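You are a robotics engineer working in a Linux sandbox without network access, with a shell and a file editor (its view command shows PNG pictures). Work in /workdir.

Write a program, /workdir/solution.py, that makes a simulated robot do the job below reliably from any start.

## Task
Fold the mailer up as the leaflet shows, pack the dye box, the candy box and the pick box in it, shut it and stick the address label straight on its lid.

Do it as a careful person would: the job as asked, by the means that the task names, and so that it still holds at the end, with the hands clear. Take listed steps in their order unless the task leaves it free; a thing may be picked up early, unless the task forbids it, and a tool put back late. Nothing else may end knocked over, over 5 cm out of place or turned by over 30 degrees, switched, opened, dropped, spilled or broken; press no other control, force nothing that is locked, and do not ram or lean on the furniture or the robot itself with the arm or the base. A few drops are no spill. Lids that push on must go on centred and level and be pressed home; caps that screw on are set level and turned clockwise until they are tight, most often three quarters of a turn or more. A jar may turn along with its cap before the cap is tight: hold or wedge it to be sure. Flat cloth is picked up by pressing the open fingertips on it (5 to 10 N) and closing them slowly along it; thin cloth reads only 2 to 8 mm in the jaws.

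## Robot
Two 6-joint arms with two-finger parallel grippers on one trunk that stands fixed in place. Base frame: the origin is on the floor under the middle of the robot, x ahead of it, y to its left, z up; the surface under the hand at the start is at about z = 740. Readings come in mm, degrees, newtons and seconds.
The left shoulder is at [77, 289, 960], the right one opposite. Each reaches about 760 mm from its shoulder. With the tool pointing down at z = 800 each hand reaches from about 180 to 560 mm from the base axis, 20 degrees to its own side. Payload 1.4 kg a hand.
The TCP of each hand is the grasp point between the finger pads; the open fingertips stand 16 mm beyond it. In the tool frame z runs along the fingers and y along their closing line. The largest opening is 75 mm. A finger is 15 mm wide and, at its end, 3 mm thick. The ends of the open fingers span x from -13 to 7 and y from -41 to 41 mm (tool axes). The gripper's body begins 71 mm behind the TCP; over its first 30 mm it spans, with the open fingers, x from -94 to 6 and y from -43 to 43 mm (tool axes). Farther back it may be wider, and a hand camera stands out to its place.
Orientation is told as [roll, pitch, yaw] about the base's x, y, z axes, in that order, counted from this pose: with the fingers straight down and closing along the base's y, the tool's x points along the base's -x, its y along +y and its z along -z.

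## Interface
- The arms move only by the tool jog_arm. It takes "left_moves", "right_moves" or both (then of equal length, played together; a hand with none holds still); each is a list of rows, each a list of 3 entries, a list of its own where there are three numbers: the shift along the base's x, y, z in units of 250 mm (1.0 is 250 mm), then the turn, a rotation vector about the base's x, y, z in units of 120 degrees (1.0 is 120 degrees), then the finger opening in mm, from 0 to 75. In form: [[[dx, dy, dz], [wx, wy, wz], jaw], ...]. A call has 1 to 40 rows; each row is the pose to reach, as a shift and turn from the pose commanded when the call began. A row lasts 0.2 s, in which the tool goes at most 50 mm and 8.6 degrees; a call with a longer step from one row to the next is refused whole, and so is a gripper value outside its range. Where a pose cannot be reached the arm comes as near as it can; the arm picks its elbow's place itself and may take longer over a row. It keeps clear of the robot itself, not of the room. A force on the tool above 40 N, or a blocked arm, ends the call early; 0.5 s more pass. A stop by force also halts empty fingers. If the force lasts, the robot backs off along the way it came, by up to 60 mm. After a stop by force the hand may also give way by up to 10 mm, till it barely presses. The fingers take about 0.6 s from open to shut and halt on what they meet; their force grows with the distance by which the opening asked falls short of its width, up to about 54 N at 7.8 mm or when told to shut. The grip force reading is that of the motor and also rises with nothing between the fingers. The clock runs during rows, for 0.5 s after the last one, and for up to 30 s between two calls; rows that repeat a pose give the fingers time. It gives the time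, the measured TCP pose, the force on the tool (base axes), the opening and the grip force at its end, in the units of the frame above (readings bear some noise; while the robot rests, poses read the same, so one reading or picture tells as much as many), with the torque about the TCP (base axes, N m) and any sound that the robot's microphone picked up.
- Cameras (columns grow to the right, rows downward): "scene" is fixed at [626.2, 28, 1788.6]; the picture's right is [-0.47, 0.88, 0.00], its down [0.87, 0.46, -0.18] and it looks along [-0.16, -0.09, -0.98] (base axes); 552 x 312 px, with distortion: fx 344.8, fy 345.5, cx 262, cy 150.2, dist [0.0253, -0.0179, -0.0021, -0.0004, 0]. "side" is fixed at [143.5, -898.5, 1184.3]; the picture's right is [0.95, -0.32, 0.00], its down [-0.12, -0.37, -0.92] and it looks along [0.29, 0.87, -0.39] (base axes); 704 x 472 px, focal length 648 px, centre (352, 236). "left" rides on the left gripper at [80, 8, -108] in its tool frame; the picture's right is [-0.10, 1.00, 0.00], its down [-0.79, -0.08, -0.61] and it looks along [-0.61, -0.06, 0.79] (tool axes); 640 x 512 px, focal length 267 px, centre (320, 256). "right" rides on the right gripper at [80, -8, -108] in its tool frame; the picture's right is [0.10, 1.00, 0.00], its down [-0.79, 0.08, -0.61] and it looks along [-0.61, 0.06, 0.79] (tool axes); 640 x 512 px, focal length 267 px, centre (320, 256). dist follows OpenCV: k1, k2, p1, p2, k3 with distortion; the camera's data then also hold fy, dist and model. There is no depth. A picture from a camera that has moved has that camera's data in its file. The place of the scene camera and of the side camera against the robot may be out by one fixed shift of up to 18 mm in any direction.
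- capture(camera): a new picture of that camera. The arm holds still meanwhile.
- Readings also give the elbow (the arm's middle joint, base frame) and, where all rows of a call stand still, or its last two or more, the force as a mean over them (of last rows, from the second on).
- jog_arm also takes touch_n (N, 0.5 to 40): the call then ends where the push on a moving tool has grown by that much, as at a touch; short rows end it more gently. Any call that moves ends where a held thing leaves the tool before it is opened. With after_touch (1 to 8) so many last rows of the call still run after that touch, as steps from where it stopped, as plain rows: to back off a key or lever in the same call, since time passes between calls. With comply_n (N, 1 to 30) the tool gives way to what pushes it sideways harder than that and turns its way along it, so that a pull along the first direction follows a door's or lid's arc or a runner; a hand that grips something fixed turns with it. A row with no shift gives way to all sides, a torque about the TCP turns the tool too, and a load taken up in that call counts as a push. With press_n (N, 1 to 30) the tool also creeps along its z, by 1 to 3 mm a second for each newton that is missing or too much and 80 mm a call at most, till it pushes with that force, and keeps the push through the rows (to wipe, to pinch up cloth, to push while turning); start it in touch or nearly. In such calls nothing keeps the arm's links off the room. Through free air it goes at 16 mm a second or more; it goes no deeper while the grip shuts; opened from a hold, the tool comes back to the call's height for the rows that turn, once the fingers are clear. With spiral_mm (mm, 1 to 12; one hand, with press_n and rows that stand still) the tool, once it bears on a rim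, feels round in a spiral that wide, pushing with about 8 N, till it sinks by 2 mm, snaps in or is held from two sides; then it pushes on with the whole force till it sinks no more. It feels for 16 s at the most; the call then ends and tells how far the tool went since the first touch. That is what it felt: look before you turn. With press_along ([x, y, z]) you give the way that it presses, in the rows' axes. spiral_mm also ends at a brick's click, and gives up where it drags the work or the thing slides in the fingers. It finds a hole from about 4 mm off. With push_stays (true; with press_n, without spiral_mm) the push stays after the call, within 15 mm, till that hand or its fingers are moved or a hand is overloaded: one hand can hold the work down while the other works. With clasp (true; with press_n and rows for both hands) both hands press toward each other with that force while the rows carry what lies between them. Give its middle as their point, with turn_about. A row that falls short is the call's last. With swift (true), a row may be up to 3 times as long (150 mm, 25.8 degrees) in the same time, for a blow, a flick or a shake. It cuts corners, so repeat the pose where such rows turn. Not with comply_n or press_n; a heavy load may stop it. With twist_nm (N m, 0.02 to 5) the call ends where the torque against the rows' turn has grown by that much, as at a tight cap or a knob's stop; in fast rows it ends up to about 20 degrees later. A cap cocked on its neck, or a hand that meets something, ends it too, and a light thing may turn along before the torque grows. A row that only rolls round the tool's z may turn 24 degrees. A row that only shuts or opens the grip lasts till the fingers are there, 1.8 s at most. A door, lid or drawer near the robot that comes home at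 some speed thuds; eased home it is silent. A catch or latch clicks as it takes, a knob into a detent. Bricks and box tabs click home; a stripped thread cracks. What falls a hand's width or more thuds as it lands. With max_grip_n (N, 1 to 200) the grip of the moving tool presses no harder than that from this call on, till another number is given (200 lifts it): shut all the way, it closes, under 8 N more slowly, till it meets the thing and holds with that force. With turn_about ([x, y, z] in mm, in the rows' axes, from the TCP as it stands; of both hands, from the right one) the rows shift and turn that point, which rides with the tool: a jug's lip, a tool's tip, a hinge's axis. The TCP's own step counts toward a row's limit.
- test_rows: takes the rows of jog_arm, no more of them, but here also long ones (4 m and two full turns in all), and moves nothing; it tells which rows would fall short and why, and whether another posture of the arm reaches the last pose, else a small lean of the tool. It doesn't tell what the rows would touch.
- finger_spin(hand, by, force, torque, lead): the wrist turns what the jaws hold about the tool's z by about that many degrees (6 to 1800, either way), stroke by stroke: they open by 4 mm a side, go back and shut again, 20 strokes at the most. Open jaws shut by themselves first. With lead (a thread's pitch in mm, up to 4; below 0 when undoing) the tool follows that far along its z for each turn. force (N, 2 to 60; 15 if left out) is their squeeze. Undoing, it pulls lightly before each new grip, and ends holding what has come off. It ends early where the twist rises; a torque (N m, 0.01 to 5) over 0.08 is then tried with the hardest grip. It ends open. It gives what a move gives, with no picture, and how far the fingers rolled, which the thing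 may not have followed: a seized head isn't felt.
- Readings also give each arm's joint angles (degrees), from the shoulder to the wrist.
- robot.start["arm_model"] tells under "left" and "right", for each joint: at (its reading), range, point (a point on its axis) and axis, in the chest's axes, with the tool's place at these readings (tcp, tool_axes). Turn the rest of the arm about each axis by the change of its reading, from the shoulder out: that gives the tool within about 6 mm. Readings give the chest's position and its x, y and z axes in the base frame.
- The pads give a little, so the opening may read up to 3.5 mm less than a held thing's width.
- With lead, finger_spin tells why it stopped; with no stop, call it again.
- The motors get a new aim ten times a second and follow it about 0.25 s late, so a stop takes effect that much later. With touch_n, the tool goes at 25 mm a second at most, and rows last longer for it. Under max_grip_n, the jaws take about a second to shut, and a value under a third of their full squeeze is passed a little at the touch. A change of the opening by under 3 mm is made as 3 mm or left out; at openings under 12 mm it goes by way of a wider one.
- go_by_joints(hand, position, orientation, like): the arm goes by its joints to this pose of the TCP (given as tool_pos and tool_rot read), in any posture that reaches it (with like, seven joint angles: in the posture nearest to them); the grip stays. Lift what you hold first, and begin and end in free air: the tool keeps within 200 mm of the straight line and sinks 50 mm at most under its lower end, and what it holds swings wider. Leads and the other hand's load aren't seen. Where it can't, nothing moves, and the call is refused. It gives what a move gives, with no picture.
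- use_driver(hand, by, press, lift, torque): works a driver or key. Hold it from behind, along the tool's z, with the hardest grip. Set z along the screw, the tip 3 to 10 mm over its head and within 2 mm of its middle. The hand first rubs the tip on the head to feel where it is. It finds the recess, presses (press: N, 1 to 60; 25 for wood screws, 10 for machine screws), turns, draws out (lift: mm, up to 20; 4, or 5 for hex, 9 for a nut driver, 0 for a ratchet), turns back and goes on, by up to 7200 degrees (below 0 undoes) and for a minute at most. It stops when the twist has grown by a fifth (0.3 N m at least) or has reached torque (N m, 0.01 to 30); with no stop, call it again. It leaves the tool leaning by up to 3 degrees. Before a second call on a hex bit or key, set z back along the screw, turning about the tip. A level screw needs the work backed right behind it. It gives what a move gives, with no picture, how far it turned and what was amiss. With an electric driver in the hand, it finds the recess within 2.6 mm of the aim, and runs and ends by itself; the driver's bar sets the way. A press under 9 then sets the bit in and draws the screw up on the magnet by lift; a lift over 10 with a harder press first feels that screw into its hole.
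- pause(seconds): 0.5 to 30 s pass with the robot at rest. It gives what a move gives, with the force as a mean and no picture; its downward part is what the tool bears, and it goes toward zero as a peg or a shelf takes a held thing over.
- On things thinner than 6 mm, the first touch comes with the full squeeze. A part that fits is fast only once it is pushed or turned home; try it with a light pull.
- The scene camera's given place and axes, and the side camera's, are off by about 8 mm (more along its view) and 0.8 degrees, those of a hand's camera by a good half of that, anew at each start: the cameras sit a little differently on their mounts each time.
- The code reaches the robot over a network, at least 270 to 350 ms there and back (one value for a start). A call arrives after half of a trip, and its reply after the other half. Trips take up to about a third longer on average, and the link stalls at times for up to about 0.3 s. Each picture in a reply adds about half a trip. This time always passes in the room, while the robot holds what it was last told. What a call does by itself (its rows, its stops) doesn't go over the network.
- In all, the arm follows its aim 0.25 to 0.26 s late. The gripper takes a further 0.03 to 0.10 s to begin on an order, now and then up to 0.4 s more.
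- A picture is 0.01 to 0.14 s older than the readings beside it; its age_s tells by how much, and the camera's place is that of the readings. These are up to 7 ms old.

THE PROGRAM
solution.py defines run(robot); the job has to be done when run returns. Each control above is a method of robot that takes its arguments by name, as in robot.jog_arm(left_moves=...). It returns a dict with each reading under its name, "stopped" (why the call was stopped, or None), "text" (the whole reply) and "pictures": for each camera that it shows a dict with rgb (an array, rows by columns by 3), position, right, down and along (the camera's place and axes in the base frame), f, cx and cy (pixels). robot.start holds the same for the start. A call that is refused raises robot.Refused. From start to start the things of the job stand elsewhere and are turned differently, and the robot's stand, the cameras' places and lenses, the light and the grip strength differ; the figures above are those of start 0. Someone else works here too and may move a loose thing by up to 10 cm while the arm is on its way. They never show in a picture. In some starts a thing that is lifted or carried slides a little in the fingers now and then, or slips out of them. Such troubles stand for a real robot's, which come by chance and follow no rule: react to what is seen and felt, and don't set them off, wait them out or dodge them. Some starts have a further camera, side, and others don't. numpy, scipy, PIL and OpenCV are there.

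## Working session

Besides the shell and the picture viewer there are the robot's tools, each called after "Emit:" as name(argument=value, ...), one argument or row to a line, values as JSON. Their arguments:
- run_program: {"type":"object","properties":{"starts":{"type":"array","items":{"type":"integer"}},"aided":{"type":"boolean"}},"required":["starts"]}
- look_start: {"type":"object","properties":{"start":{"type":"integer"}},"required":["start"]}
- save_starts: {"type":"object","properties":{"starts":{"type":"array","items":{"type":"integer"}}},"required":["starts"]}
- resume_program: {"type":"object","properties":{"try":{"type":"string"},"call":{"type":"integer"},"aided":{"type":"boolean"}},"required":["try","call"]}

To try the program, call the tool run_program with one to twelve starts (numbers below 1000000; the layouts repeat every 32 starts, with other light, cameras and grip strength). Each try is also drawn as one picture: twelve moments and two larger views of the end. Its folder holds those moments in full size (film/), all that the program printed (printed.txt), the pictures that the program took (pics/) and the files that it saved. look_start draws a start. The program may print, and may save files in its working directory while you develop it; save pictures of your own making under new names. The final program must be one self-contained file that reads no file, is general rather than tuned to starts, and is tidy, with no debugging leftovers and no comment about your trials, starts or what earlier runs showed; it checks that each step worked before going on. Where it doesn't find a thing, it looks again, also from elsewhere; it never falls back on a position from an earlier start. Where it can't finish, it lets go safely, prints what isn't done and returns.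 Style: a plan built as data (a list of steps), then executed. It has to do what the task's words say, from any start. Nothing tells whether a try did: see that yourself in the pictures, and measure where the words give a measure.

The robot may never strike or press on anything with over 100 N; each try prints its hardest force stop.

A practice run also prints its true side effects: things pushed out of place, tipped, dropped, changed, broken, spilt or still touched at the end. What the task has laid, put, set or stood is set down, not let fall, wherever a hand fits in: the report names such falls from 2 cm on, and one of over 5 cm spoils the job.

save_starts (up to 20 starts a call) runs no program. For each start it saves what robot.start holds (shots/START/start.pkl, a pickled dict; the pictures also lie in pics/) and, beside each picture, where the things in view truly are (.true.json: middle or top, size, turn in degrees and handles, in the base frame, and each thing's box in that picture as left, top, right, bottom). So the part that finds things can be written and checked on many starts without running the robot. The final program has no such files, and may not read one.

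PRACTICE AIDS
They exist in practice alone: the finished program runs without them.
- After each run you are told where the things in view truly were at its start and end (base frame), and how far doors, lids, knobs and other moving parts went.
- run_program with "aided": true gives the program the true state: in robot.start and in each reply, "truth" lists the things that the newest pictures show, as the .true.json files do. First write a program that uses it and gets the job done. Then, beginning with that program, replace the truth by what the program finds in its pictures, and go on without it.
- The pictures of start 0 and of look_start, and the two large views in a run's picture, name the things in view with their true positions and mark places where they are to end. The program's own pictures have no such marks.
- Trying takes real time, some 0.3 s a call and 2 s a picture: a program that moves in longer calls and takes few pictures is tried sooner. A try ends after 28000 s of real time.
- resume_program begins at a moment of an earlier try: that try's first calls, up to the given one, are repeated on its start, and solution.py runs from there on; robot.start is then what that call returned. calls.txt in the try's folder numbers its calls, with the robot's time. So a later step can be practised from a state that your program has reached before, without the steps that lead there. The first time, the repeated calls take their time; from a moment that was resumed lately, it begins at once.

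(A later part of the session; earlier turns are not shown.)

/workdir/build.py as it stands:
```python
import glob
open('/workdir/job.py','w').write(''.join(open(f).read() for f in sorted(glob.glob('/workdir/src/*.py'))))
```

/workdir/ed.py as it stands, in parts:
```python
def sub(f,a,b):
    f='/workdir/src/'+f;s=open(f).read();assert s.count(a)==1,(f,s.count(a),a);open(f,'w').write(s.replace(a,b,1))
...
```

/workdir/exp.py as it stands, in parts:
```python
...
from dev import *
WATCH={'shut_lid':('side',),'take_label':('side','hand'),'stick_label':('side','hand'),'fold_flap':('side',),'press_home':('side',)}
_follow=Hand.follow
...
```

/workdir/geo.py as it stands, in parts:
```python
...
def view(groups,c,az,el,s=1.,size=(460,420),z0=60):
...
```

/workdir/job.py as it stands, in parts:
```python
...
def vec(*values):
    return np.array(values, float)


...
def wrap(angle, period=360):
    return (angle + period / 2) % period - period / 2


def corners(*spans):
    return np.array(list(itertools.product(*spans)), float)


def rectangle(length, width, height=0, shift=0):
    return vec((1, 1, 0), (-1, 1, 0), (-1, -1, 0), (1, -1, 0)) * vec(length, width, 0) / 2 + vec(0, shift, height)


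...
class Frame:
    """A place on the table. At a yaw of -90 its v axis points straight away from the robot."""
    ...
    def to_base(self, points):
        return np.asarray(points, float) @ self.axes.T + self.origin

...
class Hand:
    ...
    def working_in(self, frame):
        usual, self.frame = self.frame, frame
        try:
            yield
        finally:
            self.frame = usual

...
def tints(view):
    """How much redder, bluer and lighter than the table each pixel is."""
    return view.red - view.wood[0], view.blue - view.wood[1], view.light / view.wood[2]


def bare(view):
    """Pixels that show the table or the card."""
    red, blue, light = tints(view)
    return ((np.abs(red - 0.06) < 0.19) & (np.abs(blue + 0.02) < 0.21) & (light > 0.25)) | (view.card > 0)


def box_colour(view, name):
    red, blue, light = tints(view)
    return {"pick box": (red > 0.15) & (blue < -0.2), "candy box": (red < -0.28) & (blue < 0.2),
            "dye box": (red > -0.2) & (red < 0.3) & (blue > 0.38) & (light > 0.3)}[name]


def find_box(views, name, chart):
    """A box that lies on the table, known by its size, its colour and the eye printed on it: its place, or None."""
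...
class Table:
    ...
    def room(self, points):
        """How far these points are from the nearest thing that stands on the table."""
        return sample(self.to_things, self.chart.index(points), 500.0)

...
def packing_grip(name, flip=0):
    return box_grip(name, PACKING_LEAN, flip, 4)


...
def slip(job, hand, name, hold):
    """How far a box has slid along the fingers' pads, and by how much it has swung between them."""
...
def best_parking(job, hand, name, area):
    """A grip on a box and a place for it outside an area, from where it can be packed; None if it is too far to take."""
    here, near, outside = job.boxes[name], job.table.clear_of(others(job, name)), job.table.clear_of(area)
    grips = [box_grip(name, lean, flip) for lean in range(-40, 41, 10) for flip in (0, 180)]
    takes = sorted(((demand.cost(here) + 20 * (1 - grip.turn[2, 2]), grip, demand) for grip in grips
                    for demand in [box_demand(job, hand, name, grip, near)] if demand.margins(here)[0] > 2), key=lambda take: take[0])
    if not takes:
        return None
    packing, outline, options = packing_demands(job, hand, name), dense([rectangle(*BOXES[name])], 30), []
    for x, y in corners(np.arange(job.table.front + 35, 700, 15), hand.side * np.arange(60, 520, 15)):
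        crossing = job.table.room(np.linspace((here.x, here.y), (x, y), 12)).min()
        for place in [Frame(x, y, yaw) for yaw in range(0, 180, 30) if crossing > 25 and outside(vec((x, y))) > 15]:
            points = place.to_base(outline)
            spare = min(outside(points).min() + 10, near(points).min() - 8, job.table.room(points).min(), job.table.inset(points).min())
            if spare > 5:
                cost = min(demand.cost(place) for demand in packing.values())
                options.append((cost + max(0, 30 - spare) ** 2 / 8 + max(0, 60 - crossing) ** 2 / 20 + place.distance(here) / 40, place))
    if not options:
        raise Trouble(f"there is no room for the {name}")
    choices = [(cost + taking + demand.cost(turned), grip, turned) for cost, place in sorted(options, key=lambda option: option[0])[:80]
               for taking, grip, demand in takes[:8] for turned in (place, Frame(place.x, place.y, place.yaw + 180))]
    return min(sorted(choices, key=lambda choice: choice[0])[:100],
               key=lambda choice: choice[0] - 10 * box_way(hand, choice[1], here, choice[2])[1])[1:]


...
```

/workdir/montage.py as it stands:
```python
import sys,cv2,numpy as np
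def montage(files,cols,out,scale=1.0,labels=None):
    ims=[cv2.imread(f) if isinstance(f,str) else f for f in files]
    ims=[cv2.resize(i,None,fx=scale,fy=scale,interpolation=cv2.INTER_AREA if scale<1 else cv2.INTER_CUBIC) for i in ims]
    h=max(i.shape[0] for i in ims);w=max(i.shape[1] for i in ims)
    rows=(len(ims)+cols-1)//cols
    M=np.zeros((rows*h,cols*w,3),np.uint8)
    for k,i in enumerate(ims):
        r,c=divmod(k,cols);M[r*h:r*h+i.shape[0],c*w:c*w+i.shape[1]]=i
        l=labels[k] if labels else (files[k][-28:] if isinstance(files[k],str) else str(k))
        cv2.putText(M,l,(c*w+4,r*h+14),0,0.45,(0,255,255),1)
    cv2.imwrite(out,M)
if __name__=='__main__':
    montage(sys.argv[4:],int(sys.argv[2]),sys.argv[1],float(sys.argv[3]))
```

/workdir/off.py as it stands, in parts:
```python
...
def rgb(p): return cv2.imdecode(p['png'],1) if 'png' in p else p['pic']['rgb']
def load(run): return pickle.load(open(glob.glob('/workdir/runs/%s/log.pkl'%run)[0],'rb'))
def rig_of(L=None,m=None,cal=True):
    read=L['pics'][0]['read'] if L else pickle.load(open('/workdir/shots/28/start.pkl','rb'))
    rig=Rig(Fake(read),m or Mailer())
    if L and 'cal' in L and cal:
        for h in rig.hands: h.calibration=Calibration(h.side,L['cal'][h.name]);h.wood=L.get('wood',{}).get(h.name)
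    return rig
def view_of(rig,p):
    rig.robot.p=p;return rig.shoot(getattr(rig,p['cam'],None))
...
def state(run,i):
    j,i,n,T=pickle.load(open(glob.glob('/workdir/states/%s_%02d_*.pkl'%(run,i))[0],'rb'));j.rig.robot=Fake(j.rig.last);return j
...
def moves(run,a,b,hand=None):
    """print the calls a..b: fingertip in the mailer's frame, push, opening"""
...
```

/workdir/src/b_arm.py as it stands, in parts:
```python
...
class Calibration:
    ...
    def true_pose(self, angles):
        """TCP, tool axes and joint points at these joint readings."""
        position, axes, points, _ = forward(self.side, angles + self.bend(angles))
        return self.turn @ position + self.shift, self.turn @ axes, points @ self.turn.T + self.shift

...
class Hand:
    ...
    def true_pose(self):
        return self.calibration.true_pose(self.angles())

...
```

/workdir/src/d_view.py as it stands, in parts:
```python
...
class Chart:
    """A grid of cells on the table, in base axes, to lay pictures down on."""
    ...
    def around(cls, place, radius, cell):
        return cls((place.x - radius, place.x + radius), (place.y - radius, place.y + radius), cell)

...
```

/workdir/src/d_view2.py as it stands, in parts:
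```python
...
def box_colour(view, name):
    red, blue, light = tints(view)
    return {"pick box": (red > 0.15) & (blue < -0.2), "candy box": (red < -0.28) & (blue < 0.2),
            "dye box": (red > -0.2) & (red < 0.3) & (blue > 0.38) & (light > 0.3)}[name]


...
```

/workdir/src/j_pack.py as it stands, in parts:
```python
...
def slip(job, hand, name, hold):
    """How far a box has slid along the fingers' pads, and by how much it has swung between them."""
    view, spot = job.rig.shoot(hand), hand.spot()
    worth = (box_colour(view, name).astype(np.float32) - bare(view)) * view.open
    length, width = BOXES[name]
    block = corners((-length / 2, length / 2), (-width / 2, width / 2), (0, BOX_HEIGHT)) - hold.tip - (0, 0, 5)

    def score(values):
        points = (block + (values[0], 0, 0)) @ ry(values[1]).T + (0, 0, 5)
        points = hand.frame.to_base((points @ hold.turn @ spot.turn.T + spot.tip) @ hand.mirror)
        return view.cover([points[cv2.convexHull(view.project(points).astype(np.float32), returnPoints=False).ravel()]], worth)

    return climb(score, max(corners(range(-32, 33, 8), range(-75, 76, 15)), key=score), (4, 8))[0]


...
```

```bash
cd /workdir; python3 -c "
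from off import *
L=load('128_start18');rig=rig_of(L);ims=[]
print([(i,p['n']) for i,p in enumerate(L['pics'])][:26])
for i in (31,36):
    v=view_of(rig,L['pics'][i]);r,b,l=tints(v)
    ims.append(v.rgb[...,::-1].copy())
    ims.append(np.dstack([np.clip(128+b*250,0,255),np.clip(l*120,0,255),np.clip(128+r*250,0,255)]).astype(np.uint8))
    m=np.zeros_like(v.rgb);m[...,2]=box_colour(v,'dye box')*255;m[...,1]=bare(v)*160;m[...,0]=(v.card>0)*255;m[v.open==0]//=3
    ims.append(m)
montage(ims,3,'v/a.png',.75)
print(v.wood)
for y,x in ((300,320),(330,300),(360,340),(260,320),(230,320),(400,320)): print(y,x,v.rgb[y,x],r[y,x].round(2),b[y,x].round(2),l[y,x].round(2))
"
```

```text
[(0, 411), (1, 420), (2, 422), (3, 424), (4, 437), (5, 446), (6, 448), (7, 450), (8, 452), (9, 454), (10, 456), (11, 462), (12, 465), (13, 467), (14, 473), (15, 480), (16, 482), (17, 485), (18, 488), (19, 490), (20, 496), (21, 503), (22, 505), (23, 507), (24, 510), (25, 512)]
[  0.2  -0.6 124.2]
300 320 [47 16  6] 0.78 -0.18 0.15
330 300 [64 28 13] 0.63 -0.09 0.24
360 340 [76 32 16] 0.66 -0.04 0.27
260 320 [26  7  9] 0.93 0.73 0.08
230 320 [21  8 20] 0.42 1.08 0.12
400 320 [15 12  5] 0.0 -0.11 0.12
```

View /workdir/v/a.png

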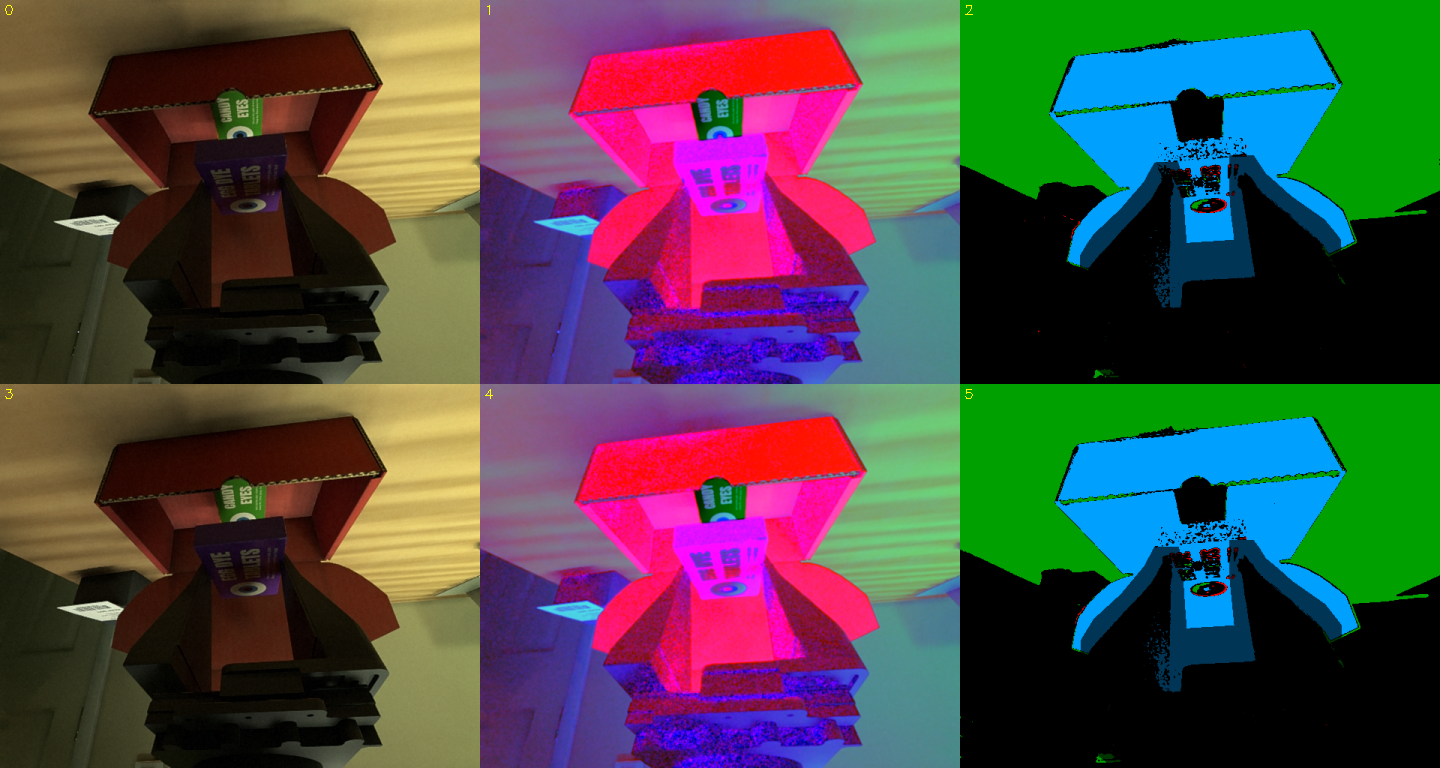

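```bash
cd /workdir; python3 - <<'E'
from ed import *
sub('src/d_view2.py','''            "dye box": (red > -0.2) & (red < 0.3) & (blue > 0.38) & (light > 0.3)}[name]''','''            "dye box": (red > -0.2) & (blue > np.maximum(0.38, 0.25 + 0.5 * red)) & ((light > 0.3) | (red > 0.2))}[name]''')
sub('src/j_pack.py','''worth = (box_colour(view, name).astype(np.float32) - bare(view)) * view.open''','''worth = np.where(box_colour(view, name), view.open, -view.open * bare(view))''')
E
cat ed.py; grep -n "def climb" -A16 src/*.py; python3 build.py; python3 -c "
from off import *
L=load('128_start18');rig=rig_of(L);ims=[]
for i in (26,31,36,28):
    v=view_of(rig,L['pics'][i]);r,b,l=tints(v)
    ims.append(v.rgb[...,::-1].copy())
    c=box_colour(v,'dye box')
    m=np.zeros_like(v.rgb);m[...,2]=c*255;m[...,1]=(bare(v)&~c)*160;m[v.open==0]//=3
    ims.append(m)
montage(ims,4,'v/a.png',.6)
"
```

```text
def sub(f,a,b):
    f='/workdir/src/'+f;s=open(f).read();assert s.count(a)==1,(f,s.count(a),a);open(f,'w').write(s.replace(a,b,1))
def between(f,a,b,new):
    f='/workdir/src/'+f;s=open(f).read();i=s.index(a);k=s.index(b,i+1) if b else len(s);open(f,'w').write(s[:i]+new+s[k:])
src/a_geometry.py:105:def climb(score, start, steps, rounds=3):
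src/a_geometry.py-106-    """Pattern search for the highest score near start."""
src/a_geometry.py-107-    best, steps = np.array(start, float), np.array(steps, float)
src/a_geometry.py-108-    top = score(best)
src/a_geometry.py-109-    for _ in range(rounds):
src/a_geometry.py-110-        for _ in range(12):
src/a_geometry.py-111-            trials = [best + sign * step for step in np.diag(steps) for sign in (1, -1)]
src/a_geometry.py-112-            scores = [score(trial) for trial in trials]
src/a_geometry.py-113-            if max(scores) <= top:
src/a_geometry.py-114-                break
src/a_geometry.py-115-            best, top = trials[int(np.argmax(scores))], max(scores)
src/a_geometry.py-116-        steps /= 2
src/a_geometry.py-117-    return best, topTraceback (most recent call last):
  File "<stdin>", line 2, in <module>
  File "/workdir/ed.py", line 2, in sub
    f='/workdir/src/'+f;s=open(f).read();assert s.count(a)==1,(f,s.count(a),a);open(f,'w').write(s.replace(a,b,1))
                          ~~~~^^^
FileNotFoundError: [Errno 2] No such file or directory: '/workdir/src/src/d_view2.py'
```

View /workdir/v/a.png

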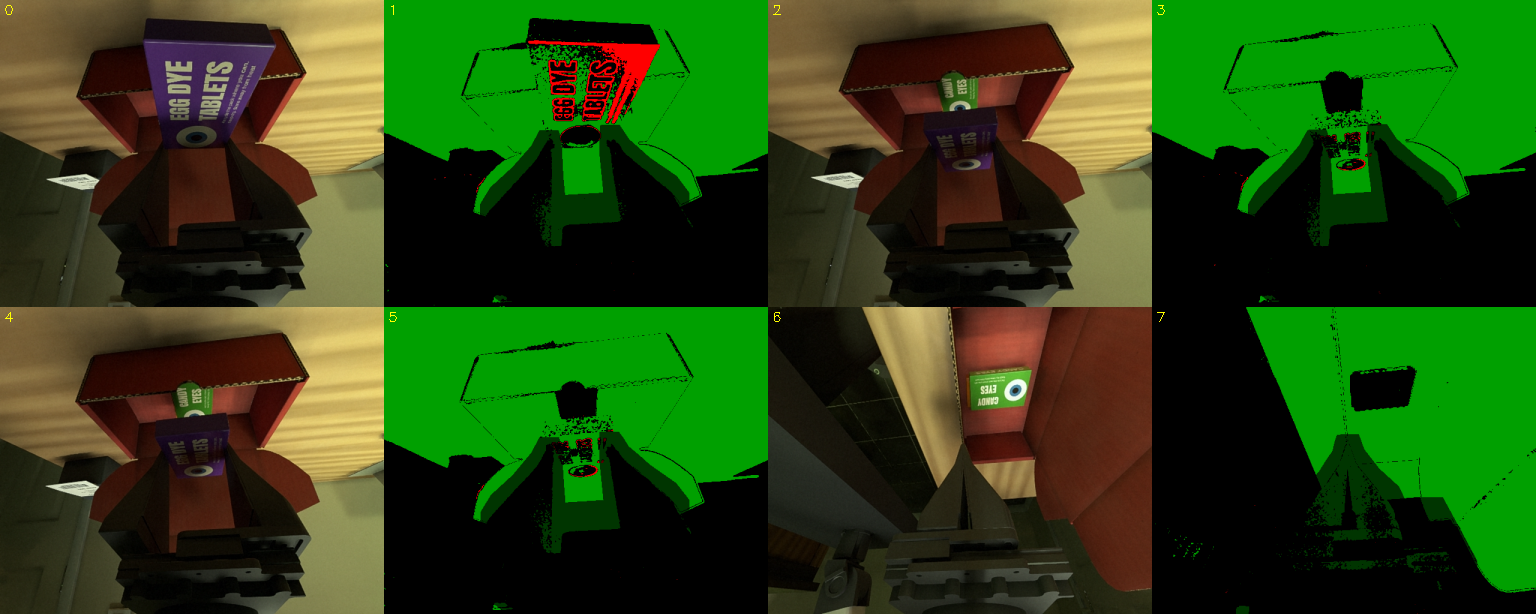

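```bash
cd /workdir; python3 - <<'E'
from ed import *
sub('d_view2.py','''            "dye box": (red > -0.2) & (red < 0.3) & (blue > 0.38) & (light > 0.3)}[name]''','''            "dye box": (red > -0.2) & (blue > np.maximum(0.38, 0.25 + 0.5 * red)) & ((light > 0.3) | (red > 0.2))}[name]''')
sub('j_pack.py','''worth = (box_colour(view, name).astype(np.float32) - bare(view)) * view.open''','''worth = np.where(box_colour(view, name), view.open, -view.open * bare(view))''')
E
python3 build.py; python3 -c "
from off import *
L=load('128_start18');rig=rig_of(L);ims=[]
for i in (26,31,36,28):
    v=view_of(rig,L['pics'][i]);r,b,l=tints(v)
    ims.append(v.rgb[...,::-1].copy())
    c=box_colour(v,'dye box')
    m=np.zeros_like(v.rgb);m[...,2]=c*255;m[...,1]=(bare(v)&~c)*160;m[v.open==0]//=3
    ims.append(m)
montage(ims,4,'v/a.png',.6)
"
```

```text
(no output)
```

View /workdir/v/a.png

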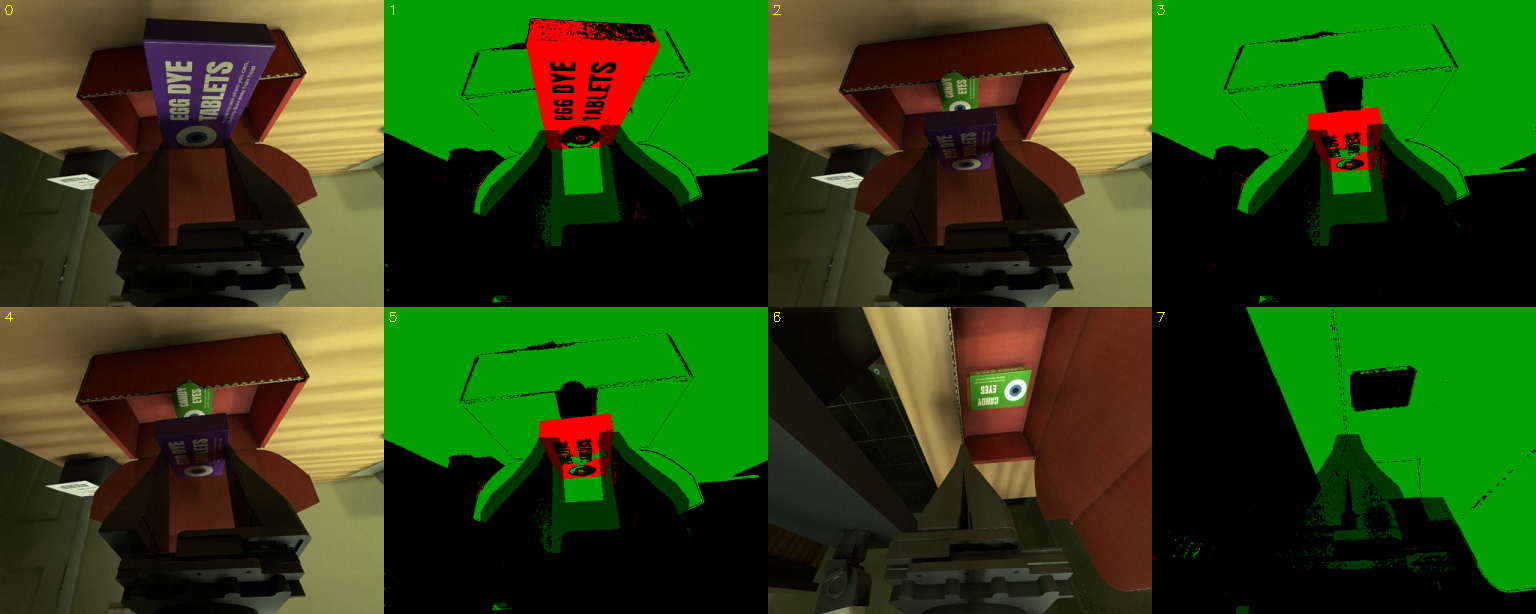

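```bash
cd /workdir; sed -i "s/,'press_home':('side',)}$/}/" exp.py; head -3 exp.py; cat solution.py; nproc
```

```text
import dev,job,traceback
from dev import *
WATCH={'shut_lid':('side',),'take_label':('side','hand'),'stick_label':('side','hand'),'fold_flap':('side',)}
import sys; sys.path.insert(0,'/workdir')
from exp import run
2
```

Emit:
resume_program(
  try="114_start18",
  call=406,
  aided=true,
)

```text
start 18: the program ran to its end; ended at 1069 s after 118 calls; force stops 0; side effects: none; picture: runs/129_start18/film.png
truly, at the start (base frame, mm): mailer middle [354.0, -52.0, 741.0], turned -74.0 degrees; dye box middle [370.0, 246.0, 748.0], turned -12.0 degrees; mailer inside top [357.0, -51.0, 743.0], turned -74.0 degrees; candy box middle [491.0, 242.0, 748.0], turned -127.0 degrees; pick box middle [468.0, -352.0, 748.0], turned 160.0 degrees; address label middle [573.0, -320.0, 815.0], turned -86.0 degrees; mailer left outer wall middle [315.0, 81.0, 741.0], turned to -0.0 degrees (shut 90.0, open 0.0); mailer left wall top middle [305.0, 118.0, 741.0], turned to 0.0 degrees (shut 90.0, open 0.0); mailer left inner wall middle [294.0, 154.0, 741.0], turned to 0.0 degrees (shut 90.0, open 0.0); mailer left back ear middle [408.0, 95.0, 741.0], turned to 0.0 degrees (shut 90.0, open 0.0); mailer left front ear middle [230.0, 43.0, 741.0], turned to -0.0 degrees (shut 90.0, open 0.0); mailer back wall middle [444.0, -27.0, 741.0], turned to -0.0 degrees (shut 90.0, open 0.0); mailer front wall middle [263.0, -78.0, 741.0], turned to 0.0 degrees (shut 90.0, open 0.0); mailer left lid wing middle [500.0, 112.0, 741.0], turned to 0.0 degrees (shut 90.0, open 0.0); mailer lid middle [533.0, -1.0, 741.0], turned to -0.0 degrees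 (shut 90.0, open 0.0); mailer right outer wall middle [392.0, -186.0, 741.0], turned to -0.0 degrees (shut 90.0, open 0.0)
truly, at the end (base frame, mm): mailer middle [401.0, -42.0, 741.0], turned -94.0 degrees; dye box middle [302.0, 287.0, 748.0], turned -90.0 degrees; mailer inside top [405.0, -43.0, 743.0], turned -94.0 degrees; candy box middle [482.0, 262.0, 748.0], turned 150.0 degrees; pick box middle [510.0, -347.0, 748.0], turned 170.0 degrees; address label middle [573.0, -320.0, 815.0], turned -86.0 degrees; fresh egg middle [318.0, 406.0, 772.0], turned -90.0 degrees; fresh egg middle [390.0, 406.0, 772.0], turned -90.0 degrees; fresh egg middle [318.0, 468.0, 772.0], turned -90.0 degrees; mailer right lid wing middle [454.0, -164.0, 869.0], turned to 0.5 degrees (shut 90.0, open 0.0); pulp tray middle [354.0, 468.0, 749.0], turned -90.0 degrees; mailer right wall top middle [395.0, -142.0, 812.0], turned to 87.1 degrees (shut 90.0, open 0.0); fresh egg middle [318.0, 530.0, 772.0], turned -90.0 degrees; mailer right outer wall middle [395.0, -146.0, 777.0], turned to 89.6 degrees (shut 90.0, open 0.0); mailer right inner wall middle [395.0, -138.0, 777.0], turned to 92.3 degrees (shut 90.0, open 0.0); cooker lid middle [537.0, 478.0, 778.0], turned -88.0 degrees
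truly, parts that move: mailer left outer wall turns from 90 (shut) to 0 (open) degrees: -0 at the start, -0 to 90.3 on the way, 89.6 at the end; mailer left wall top turns from 90 (shut) to 0 (open) degrees: 0 at the start, 0 to 98 on the way, 83 at the end; mailer left inner wall turns from 90 (shut) to 0 (open) degrees: 0 at the start, 0 to 106.8 on the way, 96.4 at the end; mailer left back ear turns from 90 (shut) to 0 (open) degrees: 0 at the start, 0 to 98.3 on the way, 89.5 at the end; mailer left front ear turns from 90 (shut) to 0 (open) degrees: -0 at the start, -0 to 91.2 on the way, 89.5 at the end; mailer back wall turns from 90 (shut) to 0 (open) degrees: -0 at the start, -0 to 89.2 on the way, 89.2 at the end; mailer front wall turns from 90 (shut) to 0 (open) degrees: 0 at the start, 0 to 89.2 on the way, 89.2 at the end; mailer left lid wing turns from 90 (shut) to 0 (open) degrees: 0 at the start, 0 to 1.1 on the way, 1 at the end
resumed 114_start18_11_406_829.6.pkl dt 0.4
   look 0 n 411 share 0.55 
11 fold_right_wall n420 t863 M 382,-37,-97 d-4,-4,0 LBE=98 LFE=91
   look 1 n 422 share 0.49 
   look 2 n 435 share 0.60 
12 fold_left_wall n451 t924 M 393,-35,-90 d-2,-4,0 RIW=93 RWT=87 ROW=90 LFE=83 FW=89
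   look 3 n 453 share 0.66 
   into 0 0
   slip -36.0 -7.0
   look 7 n 472 share 0.63 
   into 12 0
   slip -36.0 -13.0
   look 12 n 493 share 0.65 
   into 12 0
   look 16 n 507 share 0.62 
   into 8 0
Could not pack the pick box: there is no room for the pick box
   n 512 ['pack_box:2061', 'park_box:1973', 'best_parking:1956']
FAILED 13 n 522 RuntimeError('step') []
end M 400,-46,-94 d-1,-4,0 LIW=96 LBE=98 LWT=83 RIW=92 RWT=87 ROW=90 RBE=90 RFE=90 LFE=90 BW=89 FW=89 real 260
```

```bash
cd /workdir; python3 -c "
from off import *
L=load('129_start18');rig=rig_of(L);ims=[]
for i,p in enumerate(L['pics']):
    t={x['name']:x for x in p['truth'] or []}
    d=t.get('pick box')
    print(i,p['n'],p['cam'],d and {k:d[k] for k in d if k in('centre','yaw','tilt')})
for i in (6,11,13,17):
    v=view_of(rig,L['pics'][i]);r,b,l=tints(v)
    ims.append(v.rgb[...,::-1].copy())
    c=box_colour(v,'pick box')
    m=np.zeros_like(v.rgb);m[...,2]=c*255;m[...,1]=bare(v)*160;m[v.open==0]//=3
    ims.append(m)
montage(ims,4,'v/a.png',.6)
"
```

```text
0 411 right {'centre': [455.0, -374.0, 748.0], 'yaw': 178.0, 'tilt': 0}
1 422 right {'centre': [455.0, -374.0, 748.0], 'yaw': 178.0, 'tilt': 0}
2 435 left {'centre': [455.0, -374.0, 748.0], 'yaw': 178.0, 'tilt': 0}
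3 453 right {'centre': [455.0, -374.0, 748.0], 'yaw': 178.0, 'tilt': 0}
4 456 right {'centre': [455.0, -374.0, 748.0], 'yaw': 178.0, 'tilt': 0}
5 458 right {'centre': [455.0, -374.0, 748.0], 'yaw': 178.0, 'tilt': 0}
6 464 right {'centre': [368.0, -39.0, 863.0], 'yaw': 176.0, 'tilt': 1}
7 472 right {'centre': [457.0, -377.0, 748.0], 'yaw': 179.0, 'tilt': 0}
8 474 right {'centre': [457.0, -377.0, 748.0], 'yaw': 179.0, 'tilt': 0}
9 477 right {'centre': [457.0, -377.0, 748.0], 'yaw': 179.0, 'tilt': 0}
10 479 right {'centre': [457.0, -377.0, 748.0], 'yaw': 179.0, 'tilt': 0}
11 485 right {'centre': [370.0, -39.0, 862.0], 'yaw': 177.0, 'tilt': 1}
12 493 right {'centre': [458.0, -380.0, 748.0], 'yaw': 180.0, 'tilt': 0}
13 495 right {'centre': [458.0, -380.0, 748.0], 'yaw': 180.0, 'tilt': 0}
14 498 right {'centre': [458.0, -380.0, 748.0], 'yaw': 180.0, 'tilt': 0}
15 500 right {'centre': [458.0, -380.0, 748.0], 'yaw': 180.0, 'tilt': 0}
16 507 right {'centre': [510.0, -347.0, 748.0], 'yaw': 170.0, 'tilt': 0}
17 509 right {'centre': [510.0, -347.0, 748.0], 'yaw': 170.0, 'tilt': 0}
18 512 right {'centre': [510.0, -347.0, 748.0], 'yaw': 170.0, 'tilt': 0}
19 513 scene {'centre': [510.0, -347.0, 748.0], 'yaw': 170.0, 'tilt': 0}
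20 523 scene {'centre': [510.0, -347.0, 748.0], 'yaw': 170.0, 'tilt': 0}
21 524 side {'centre': [510.0, -347.0, 748.0], 'yaw': 170.0, 'tilt': 0}
```

View /workdir/v/a.png

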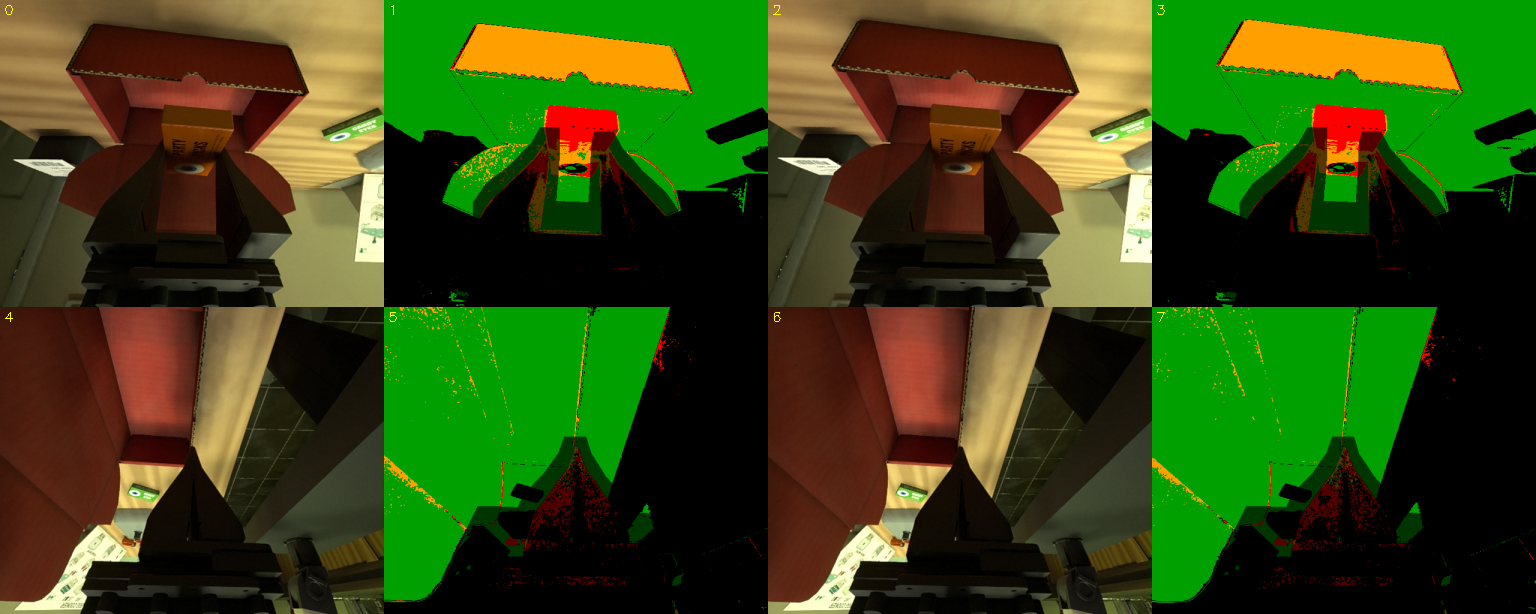

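```bash
cd /workdir; python3 -c "
from off import *
L=load('129_start18');rig=rig_of(L);ims=[]
v=view_of(rig,L['pics'][6]);r,b,l=tints(v)
for n,(y0,y1,x0,x1) in dict(wall=(70,110,200,400),end=(180,200,285,375),top=(225,260,315,345),inner=(150,175,240,280),lid=(300,330,300,350)).items():
    print(n,*[np.percentile(a[y0:y1,x0:x1],(5,50,95)).round(2).tolist() for a in (r,b,l)])
moves('129_start18',496,510)
ims=[view_of(rig,L['pics'][i]).rgb[...,::-1].copy() for i in (14,15,18)]
montage(ims,3,'v/a.png',.7)
j=state('129_start18',13)
m=np.zeros(j.table.taken.shape+(3,),np.uint8);m[j.table.taken]=(0,0,255);m[...,1]=(j.table.to_edge>0)*100
print(j.table.front,j.boxes['pick box'].__dict__, j.label.__dict__)
cv2.imwrite('v/b.png',m)
"
```

```text
wall [1.01, 1.06, 1.11] [-0.71, -0.55, -0.43] [0.11, 0.12, 0.14]
end [0.43, 0.45, 0.56] [-2.01, -1.71, -0.27] [0.27, 0.28, 0.32]
top [0.51, 0.57, 1.09] [-2.3, -0.96, -0.15] [0.05, 0.2, 0.34]
inner [0.63, 0.66, 0.74] [0.21, 0.26, 0.29] [0.31, 0.37, 0.43]
lid [0.65, 0.7, 0.76] [-0.15, -0.1, -0.04] [0.15, 0.2, 0.21]
496 1021 travel:407  r tip [296.  -46.7 199.9] jaw 0.0 push [ 0. -1. -0.] F [-2.  0. -1.]  
497 1023 travel:407  r tip [334.   95.2 100.3] jaw 74.8 push [-0. -1. -2.] F [-6.  2.  0.]  
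499 1026 travel:407  r tip [333.   70.6  83.3] jaw 64.8 push [-0.  2.  2.] F [ 3.  1. -1.]  
501 1028 miss:450  r tip [332.3  74.7  28.8] jaw 64.8 push [-0.  2. -3.] F [0. 1. 2.]  
502 1029 take_box:1871  r tip [330.8  73.7  12.2] jaw 64.5 push [  1.  13. -25.] F [-10.  -3.  25.]  
503 1036 take_box:1872  r tip [329.1  84.7  12.1] jaw 0.0 push [ 1.  1. -9.] F [-6.  1. 14.]  
504 1039 grip:410  r tip [339.6  82.3  14.5] jaw 65.0 push [ -2.   8. -20.] F [-6. -4.  8.]  
505 1041 take_box:1876  r tip [333.9  79.4  86.3] jaw 65.2 push [-1. -4.  4.] F [-0. -1. -2.]  
506 1044 travel:407  r tip [  57.9 -110.7  172.2] jaw 0.0 push [-0.  3. -6.] F [ 0. -3. -1.]  
508 1048 travel:407  r tip [  9.8 -56.7 150.3] jaw 0.0 push [ 0. -1. -0.] F [-4. -3. -1.]  
510 1052 travel:407  r tip [296.6 -47.1 201.1] jaw 0.0 push [ 0. -1. -3.] F [-4.  0. -1.]  
240.0 {'x': np.float64(451.51729706640674), 'y': np.float64(-375.87684153293856), 'yaw': np.int64(0)} {'x': np.float64(570.0), 'y': np.float64(-324.07177920466984), 'yaw': np.float64(-89.5)}
```

View /workdir/v/a.png

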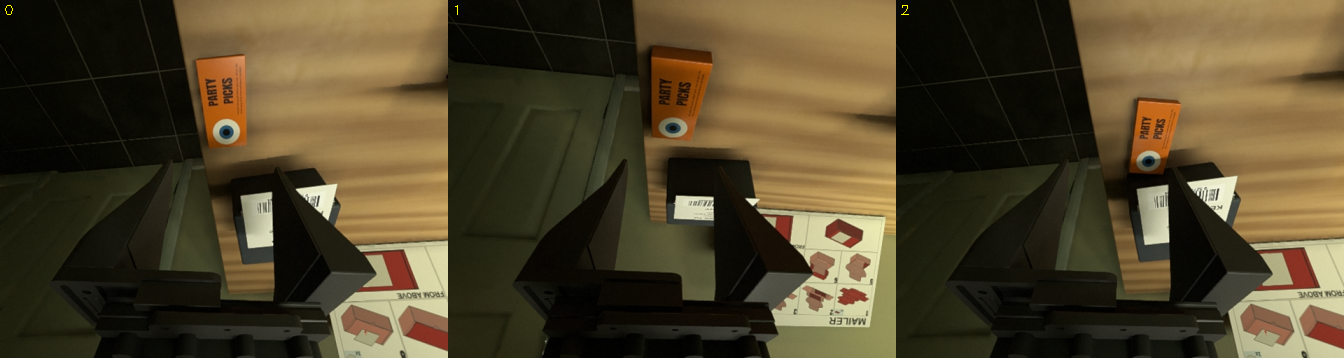

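View /workdir/v/b.png

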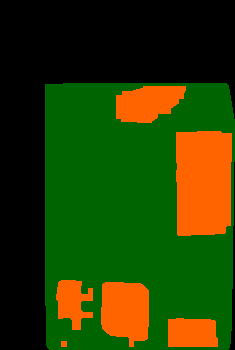

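```bash
cd /workdir; grep -n "class Chart" -A62 src/d_view.py; python3 -c "
from off import *
for run,name,pics in (('129_start18','pick box',(4,5,9,10,14,15,18)),('128_start18','dye box',(24,25,29,30,34,35))):
  L=load(run);rig=rig_of(L)
  for i in pics:
    p=L['pics'][i];v=view_of(rig,p);t={x['name']:x for x in p['truth'] or []}[name]
    f=find_box([v],name,Chart.around(Frame(*t['centre'][:2]),130,2.5))
    print(i,t['centre'],t['yaw'],f and (round(f.x-t['centre'][0],1),round(f.y-t['centre'][1],1),wrap(f.yaw-t['yaw'])))
L=load('129_start18');rig=rig_of(L)
for m in L['moves']:
  if m['n'] in (459,460,461,480,481,482,501,502,503):
    rig.last=m['read'];p,a=rig.right.true_pose()[:2];print(m['n'],p+16*a[:,2],rig.right.opening)
"
```

```text
195:class Chart:
196-    """A grid of cells on the table, in base axes, to lay pictures down on."""
197-
198-    def __init__(self, x=(60, 1000), y=(-750, 650), cell=4.0):
199-        self.corner, self.cell = vec(x[0], y[0]), cell
200-        self.x, self.y = np.meshgrid(np.arange(*x, cell), np.arange(*y, cell))
201-
202-    @classmethod
203-    def around(cls, place, radius, cell):
204-        return cls((place.x - radius, place.x + radius), (place.y - radius, place.y + radius), cell)
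205-
206-    def lay(self, view, image, height=0):
207-        return sample(image, view.project(np.dstack([self.x, self.y, np.full_like(self.x, TABLE + height)])))
208-
209-    def index(self, points):
210-        return (np.asarray(points)[..., :2] - self.corner) / self.cell
211-
212-    def draw(self, polygons):
213-        mask = np.zeros(self.x.shape, np.uint8)
214-        for polygon in polygons:
215-            cv2.fillPoly(mask, [(self.index(polygon) * 8).astype(np.int32)], 1, shift=3)
216-        return mask
217-
218-    def merge(self, views, evidence, height=0):
219-        """The mean of some evidence over the pictures, with steep views counting most."""
220-        total, weights = 0, 1e-3
221-        for view in views:
222-            slant = np.hypot(self.x - view.position[0], self.y - view.position[1]) / (view.position[2] - TABLE - height)
223-            weight = self.lay(view, view.open * np.where(view.rgb[..., 0] > 250, 0.1, 1).astype(np.float32), height)
224-            weight /= (1 + slant ** 2) ** 2
225-            total, weights = total + weight * self.lay(view, evidence(view).astype(np.float32), height), weights + weight
226-        return (total / weights).astype(np.float32)
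227-
228-    def match(self, layers, yaws):
229-        """The best place for a pattern, and the mean of each layer's evidence there.
230-
231-        A layer is (evidence, weight, polygons, polygons to leave out).
232-        """
233-        radius = self.cell * (2 + max(np.hypot(*polygon.T[:2]).max() for layer in layers for polygon in layer[2]) // self.cell)
234-        stencil, pad = Chart((-radius, radius + 1), (-radius, radius + 1), self.cell), int(radius / self.cell)
235-        found = []
236-        for yaw in yaws:
237-            turn, means = rz(yaw).T, []
238-            for evidence, _, polygons, holes in layers:
239-                shape = stencil.draw([each @ turn for each in polygons]) > stencil.draw([each @ turn for each in holes])
240-                means.append(cv2.matchTemplate(np.pad(evidence, pad), (shape / shape.sum()).astype(np.float32), cv2.TM_CCORR))
241-            _, score, _, cell = cv2.minMaxLoc(sum(layer[1] * mean for layer, mean in zip(layers, means)))
242-            found.append((score, Frame(*(self.corner + vec(*cell) * self.cell), yaw), vec(*[mean[cell[::-1]] for mean in means])))
243-        return max(found, key=lambda each: each[0])[1:]
244-
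245-
246-def find_blank(views):
247-    """The flat blank, wherever it lies, and how well it fits (1 at best)."""
248-    chart, polygons = Chart(cell=8.0), [panel.outline for panel in PANELS.values()]
249-    card = chart.merge(views, lambda view: view.card)
250-    border = [polygon + (*(30 * polar(angle)), 0) for polygon in polygons for angle in range(0, 360, 90)]
251-    place, (inside, outside) = chart.match([(card, 1, polygons, []), (card, -0.6, border, polygons)], range(-180, 180, 5))
252-    return Mailer(place.x, place.y, place.yaw), inside - 0.6 * outside
253-
254-
255-def align(view, blank):
256-    """Fits a camera that may be several degrees off to the flat blank. Returns its change and that one's information."""
257-    worth, polygons = view.card_worth(), blank.polygons()
4 [455.0, -374.0, 748.0] 178.0 (np.float64(-2.5), np.float64(-2.5), np.float64(-178.0))
5 [455.0, -374.0, 748.0] 178.0 (np.float64(-2.5), np.float64(-5.0), np.float64(-180.0))
9 [457.0, -377.0, 748.0] 179.0 (np.float64(-5.0), np.float64(-5.0), np.float64(-179.0))
10 [457.0, -377.0, 748.0] 179.0 (np.float64(-2.5), np.float64(-5.0), np.float64(179.0))
14 [458.0, -380.0, 748.0] 180.0 (np.float64(-2.5), np.float64(-2.5), np.float64(-180.0))
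15 [458.0, -380.0, 748.0] 180.0 (np.float64(-2.5), np.float64(-2.5), np.float64(-180.0))
18 [510.0, -347.0, 748.0] 170.0 (np.float64(-5.0), np.float64(-5.0), np.float64(174.0))
24 [302.0, 287.0, 748.0] -90.0 (np.float64(0.0), np.float64(-5.0), np.float64(0.0))
25 [302.0, 287.0, 748.0] -90.0 (np.float64(0.0), np.float64(-5.0), np.float64(178.0))
29 [299.0, 235.0, 748.0] -97.0 (np.float64(0.0), np.float64(-7.5), np.float64(179.0))
30 [299.0, 235.0, 748.0] -97.0 (np.float64(0.0), np.float64(-5.0), np.float64(-1.0))
34 [299.0, 236.0, 748.0] -97.0 (np.float64(0.0), np.float64(-5.0), np.float64(-1.0))
35 [299.0, 236.0, 748.0] -97.0 (np.float64(0.0), np.float64(-2.5), np.float64(-1.0))
459 [ 444.8 -378.6  770.6] 64.5
460 [ 448.5 -378.9  745. ] 64.5
461 [ 450.4 -378.5  744.6] 43.7
480 [ 446.8 -381.5  770.6] 65.0
481 [ 449.9 -379.6  744.8] 65.0
482 [ 451.4 -379.6  744.6] 43.8
501 [ 451.3 -383.2  768.8] 64.8
502 [ 450.4 -381.6  752.2] 64.5
503 [ 461.5 -380.7  752.1] 0.0
```

```bash
cd /workdir; python3 - <<'E'
from ed import *
sub('d_view2.py','''"pick box": (red > 0.15) & (blue < -0.2), "candy''','''"pick box": (red > 0.15) & (blue < np.minimum(-0.2, 0.5 - 1.4 * red)), "candy''')
sub('j_pack.py','''    for x, y in corners(np.arange(job.table.front + 35, 700, 15), hand.side * np.arange(60, 520, 15)):
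        crossing = job.table.room(np.linspace((here.x, here.y), (x, y), 12)).min()
        for place in [Frame(x, y, yaw) for yaw in range(0, 180, 30) if crossing > 25 and outside(vec((x, y))) > 15]:''','''    for x, y in corners(np.arange(job.table.front + 35, 700, 15), hand.side * np.arange(60, 520, 15)):
        rooms = job.table.room(np.linspace((here.x, here.y), (x, y), 12))
        crossing = rooms.min()
        for place in [Frame(x, y, yaw) for yaw in range(0, 180, 30) if crossing > min(25, rooms[0] - 3) and outside(vec((x, y))) > 15]:''')
E
python3 build.py; cat > t.py <<'E'
from off import *
import job as J
for run,items in (('129_start18',((6,'pick box','right'),(11,'pick box','right'))),('128_start18',((14,'pick box','right'),(20,'candy box','left'),(26,'dye box','left'),(31,'dye box','left'),(36,'dye box','left'),(41,'dye box','left')))):
    L=load(run);rig=rig_of(L);j=state(run,13)
    for i,name,h in items:
        p=L['pics'][i];rig.robot.p=p;rig.last=p['read'];hand=getattr(rig,p['cam']);j.rig=rig;m=p['mailer']
        hold=replace(packing_grip(name),grip=0)
        with hand.working_in(Frame(*m.to_base((0,-2,0))[:2],m.yaw+90*hand.side)):
            print(run,i,p['n'],p['cam'],name,slip(j,hand,name,hold))
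j=state('129_start18',13) 
j.boxes['pick box']=Frame(505,-352,170)
print([vars(x) if hasattr(x,'yaw') else x.turn for x in best_parking(j,j.rig.right,'pick box',[j.mailer.to_base(rectangle(300,170))])])
E
python3 t.py
```

```text
129_start18 6 464 right pick box [-2.  0.]
129_start18 11 485 right pick box [-1.  0.]
128_start18 14 473 right pick box [-2.  0.]
128_start18 20 496 left candy box [0. 0.]
128_start18 26 518 left dye box [48. 30.]
128_start18 31 539 left dye box [-4.  0.]
128_start18 36 560 left dye box [-2. -2.]
128_start18 41 581 left dye box [ 1. -2.]
[array([[ 0. , -0.8,  0.6],
       [ 1. ,  0. ,  0. ],
       [-0. ,  0.6,  0.8]]), {'x': np.float64(440.0), 'y': np.float64(-345.0), 'yaw': 180}]
```

Emit:
resume_program(
  try="114_start18",
  call=406,
  aided=true,
)

```text
start 18: the program ran to its end; ended at 1111 s after 136 calls; force stops 2, the hardest at 41 N; side effects: none; picture: runs/130_start18/film.png
truly, at the start (base frame, mm): mailer middle [354.0, -52.0, 741.0], turned -74.0 degrees; dye box middle [370.0, 246.0, 748.0], turned -12.0 degrees; mailer inside top [357.0, -51.0, 743.0], turned -74.0 degrees; candy box middle [491.0, 242.0, 748.0], turned -127.0 degrees; pick box middle [468.0, -352.0, 748.0], turned 160.0 degrees; address label middle [573.0, -320.0, 815.0], turned -86.0 degrees; mailer left outer wall middle [315.0, 81.0, 741.0], turned to -0.0 degrees (shut 90.0, open 0.0); mailer left wall top middle [305.0, 118.0, 741.0], turned to 0.0 degrees (shut 90.0, open 0.0); mailer left inner wall middle [294.0, 154.0, 741.0], turned to 0.0 degrees (shut 90.0, open 0.0); mailer left back ear middle [408.0, 95.0, 741.0], turned to 0.0 degrees (shut 90.0, open 0.0); mailer left front ear middle [230.0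, 43.0, 741.0], turned to -0.0 degrees (shut 90.0, open 0.0); mailer back wall middle [444.0, -27.0, 741.0], turned to -0.0 degrees (shut 90.0, open 0.0); mailer front wall middle [263.0, -78.0, 741.0], turned to 0.0 degrees (shut 90.0, open 0.0); mailer left lid wing middle [500.0, 112.0, 741.0], turned to 0.0 degrees (shut 90.0, open 0.0); mailer lid middle [533.0, -1.0, 741.0], turned to -0.0 degrees (shut 90.0, open 0.0); mailer right outer wall middle [392.0, -186.0, 741.0], turned to -0.0 degrees (shut 90.0, open 0.0)
truly, at the end (base frame, mm): mailer middle [385.0, -38.0, 778.0], turned -95.0 degrees; dye box middle [302.0, 287.0, 748.0], turned -90.0 degrees; candy box middle [482.0, 262.0, 748.0], turned 150.0 degrees; pick box middle [455.0, -374.0, 748.0], turned 178.0 degrees; address label middle [573.0, -320.0, 815.0], turned -86.0 degrees; fresh egg middle [318.0, 406.0, 772.0], turned -90.0 degrees; fresh egg middle [390.0, 406.0, 772.0], turned -90.0 degrees; mailer right wall top middle [406.0, -191.0, 820.0], turned to 51.8 degrees (shut 90.0, open 0.0); fresh egg middle [318.0, 468.0, 772.0], turned -90.0 degrees; mailer right inner wall middle [416.0, -159.0, 830.0], turned to 66.0 degrees (shut 90.0, open 0.0); mailer right front ear middle [371.0, -138.0, 829.0], turned to 87.5 degrees (shut 90.0, open 0.0); mailer right outer wall middle [390.0, -166.0, 798.0], turned to 46.2 degrees (shut 90.0, open 0.0); pulp tray middle [354.0, 468.0, 749.0], turned -90.0 degrees; mailer left inner wall middle [409.0, 174.0, 787.0], turned to 18.0 degrees (shut 90.0, open 0.0); fresh egg middle [318.0, 530.0, 772.0], turned -90.0 degrees; mailer left wall top middle [399.0, 138.0, 779.0], turned to 0.5 degrees (shut 90.0, open 0.0)
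truly, parts that move: mailer left outer wall turns from 90 (shut) to 0 (open) degrees: -0 at the start, -0 to 1 on the way, 0.1 at the end; mailer left wall top turns from 90 (shut) to 0 (open) degrees: 0 at the start, 0 to 0.8 on the way, 0.5 at the end; mailer left inner wall turns from 90 (shut) to 0 (open) degrees: 0 at the start, 0 to 18.1 on the way, 18 at the end; mailer left back ear turns from 90 (shut) to 0 (open) degrees: 0 at the start, 0 to 98.8 on the way, 87.3 at the end; mailer left front ear turns from 90 (shut) to 0 (open) degrees: -0 at the start, -0 to 91.3 on the way, 87.6 at the end; mailer back wall turns from 90 (shut) to 0 (open) degrees: -0 at the start, -0 to 88.3 on the way, 38.5 at the end; mailer front wall turns from 90 (shut) to 0 (open) degrees: 0 at the start, 0 to 86.2 on the way, 84.3 at the end; mailer left lid wing turns from 90 (shut) to 0 (open) degrees: 0 at the start, 0 to 1.1 on the way, 0.9 at the end
resumed 114_start18_11_406_829.6.pkl dt 0.4
   look 0 n 411 share 0.53 
While rolling the right wall: the right hand was stopped: stopped in row 13 (right hand): the force on the tool passed its limit at 41 N (the readings are from after the stop); the commanded pose is now the measured one
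   look 1 n 436 share 0.64 ROW 53/nan RWT 45/nan RIW 70/64
While rolling the right wall: its tabs do not click
   look 2 n 472 share 0.65 ROW 54/nan RWT 40/nan RIW 73/65
While rolling the right wall: the right hand was stopped: stopped in row 1 (right hand): the force on the tool passed its limit at 40 N (the readings are from after the stop); the commanded pose is now the measured one
   look 3 n 496 share 0.54 ROW 54/nan RWT 46/nan RIW 70/65
While rolling the right wall: its tabs do not click
Could not roll the right wall: the right wall does not click home
   n 529 ['fold_right_wall:1788', 'roll_wall:1767']
FAILED 11 n 540 RuntimeError('step') []
end M 385,-37,-96 d-0,1,-1 LIW=18 LBE=98 RIW=66 RWT=52 ROW=46 RBE=86 RFE=88 LFE=91 BW=85 FW=86 real 426
```

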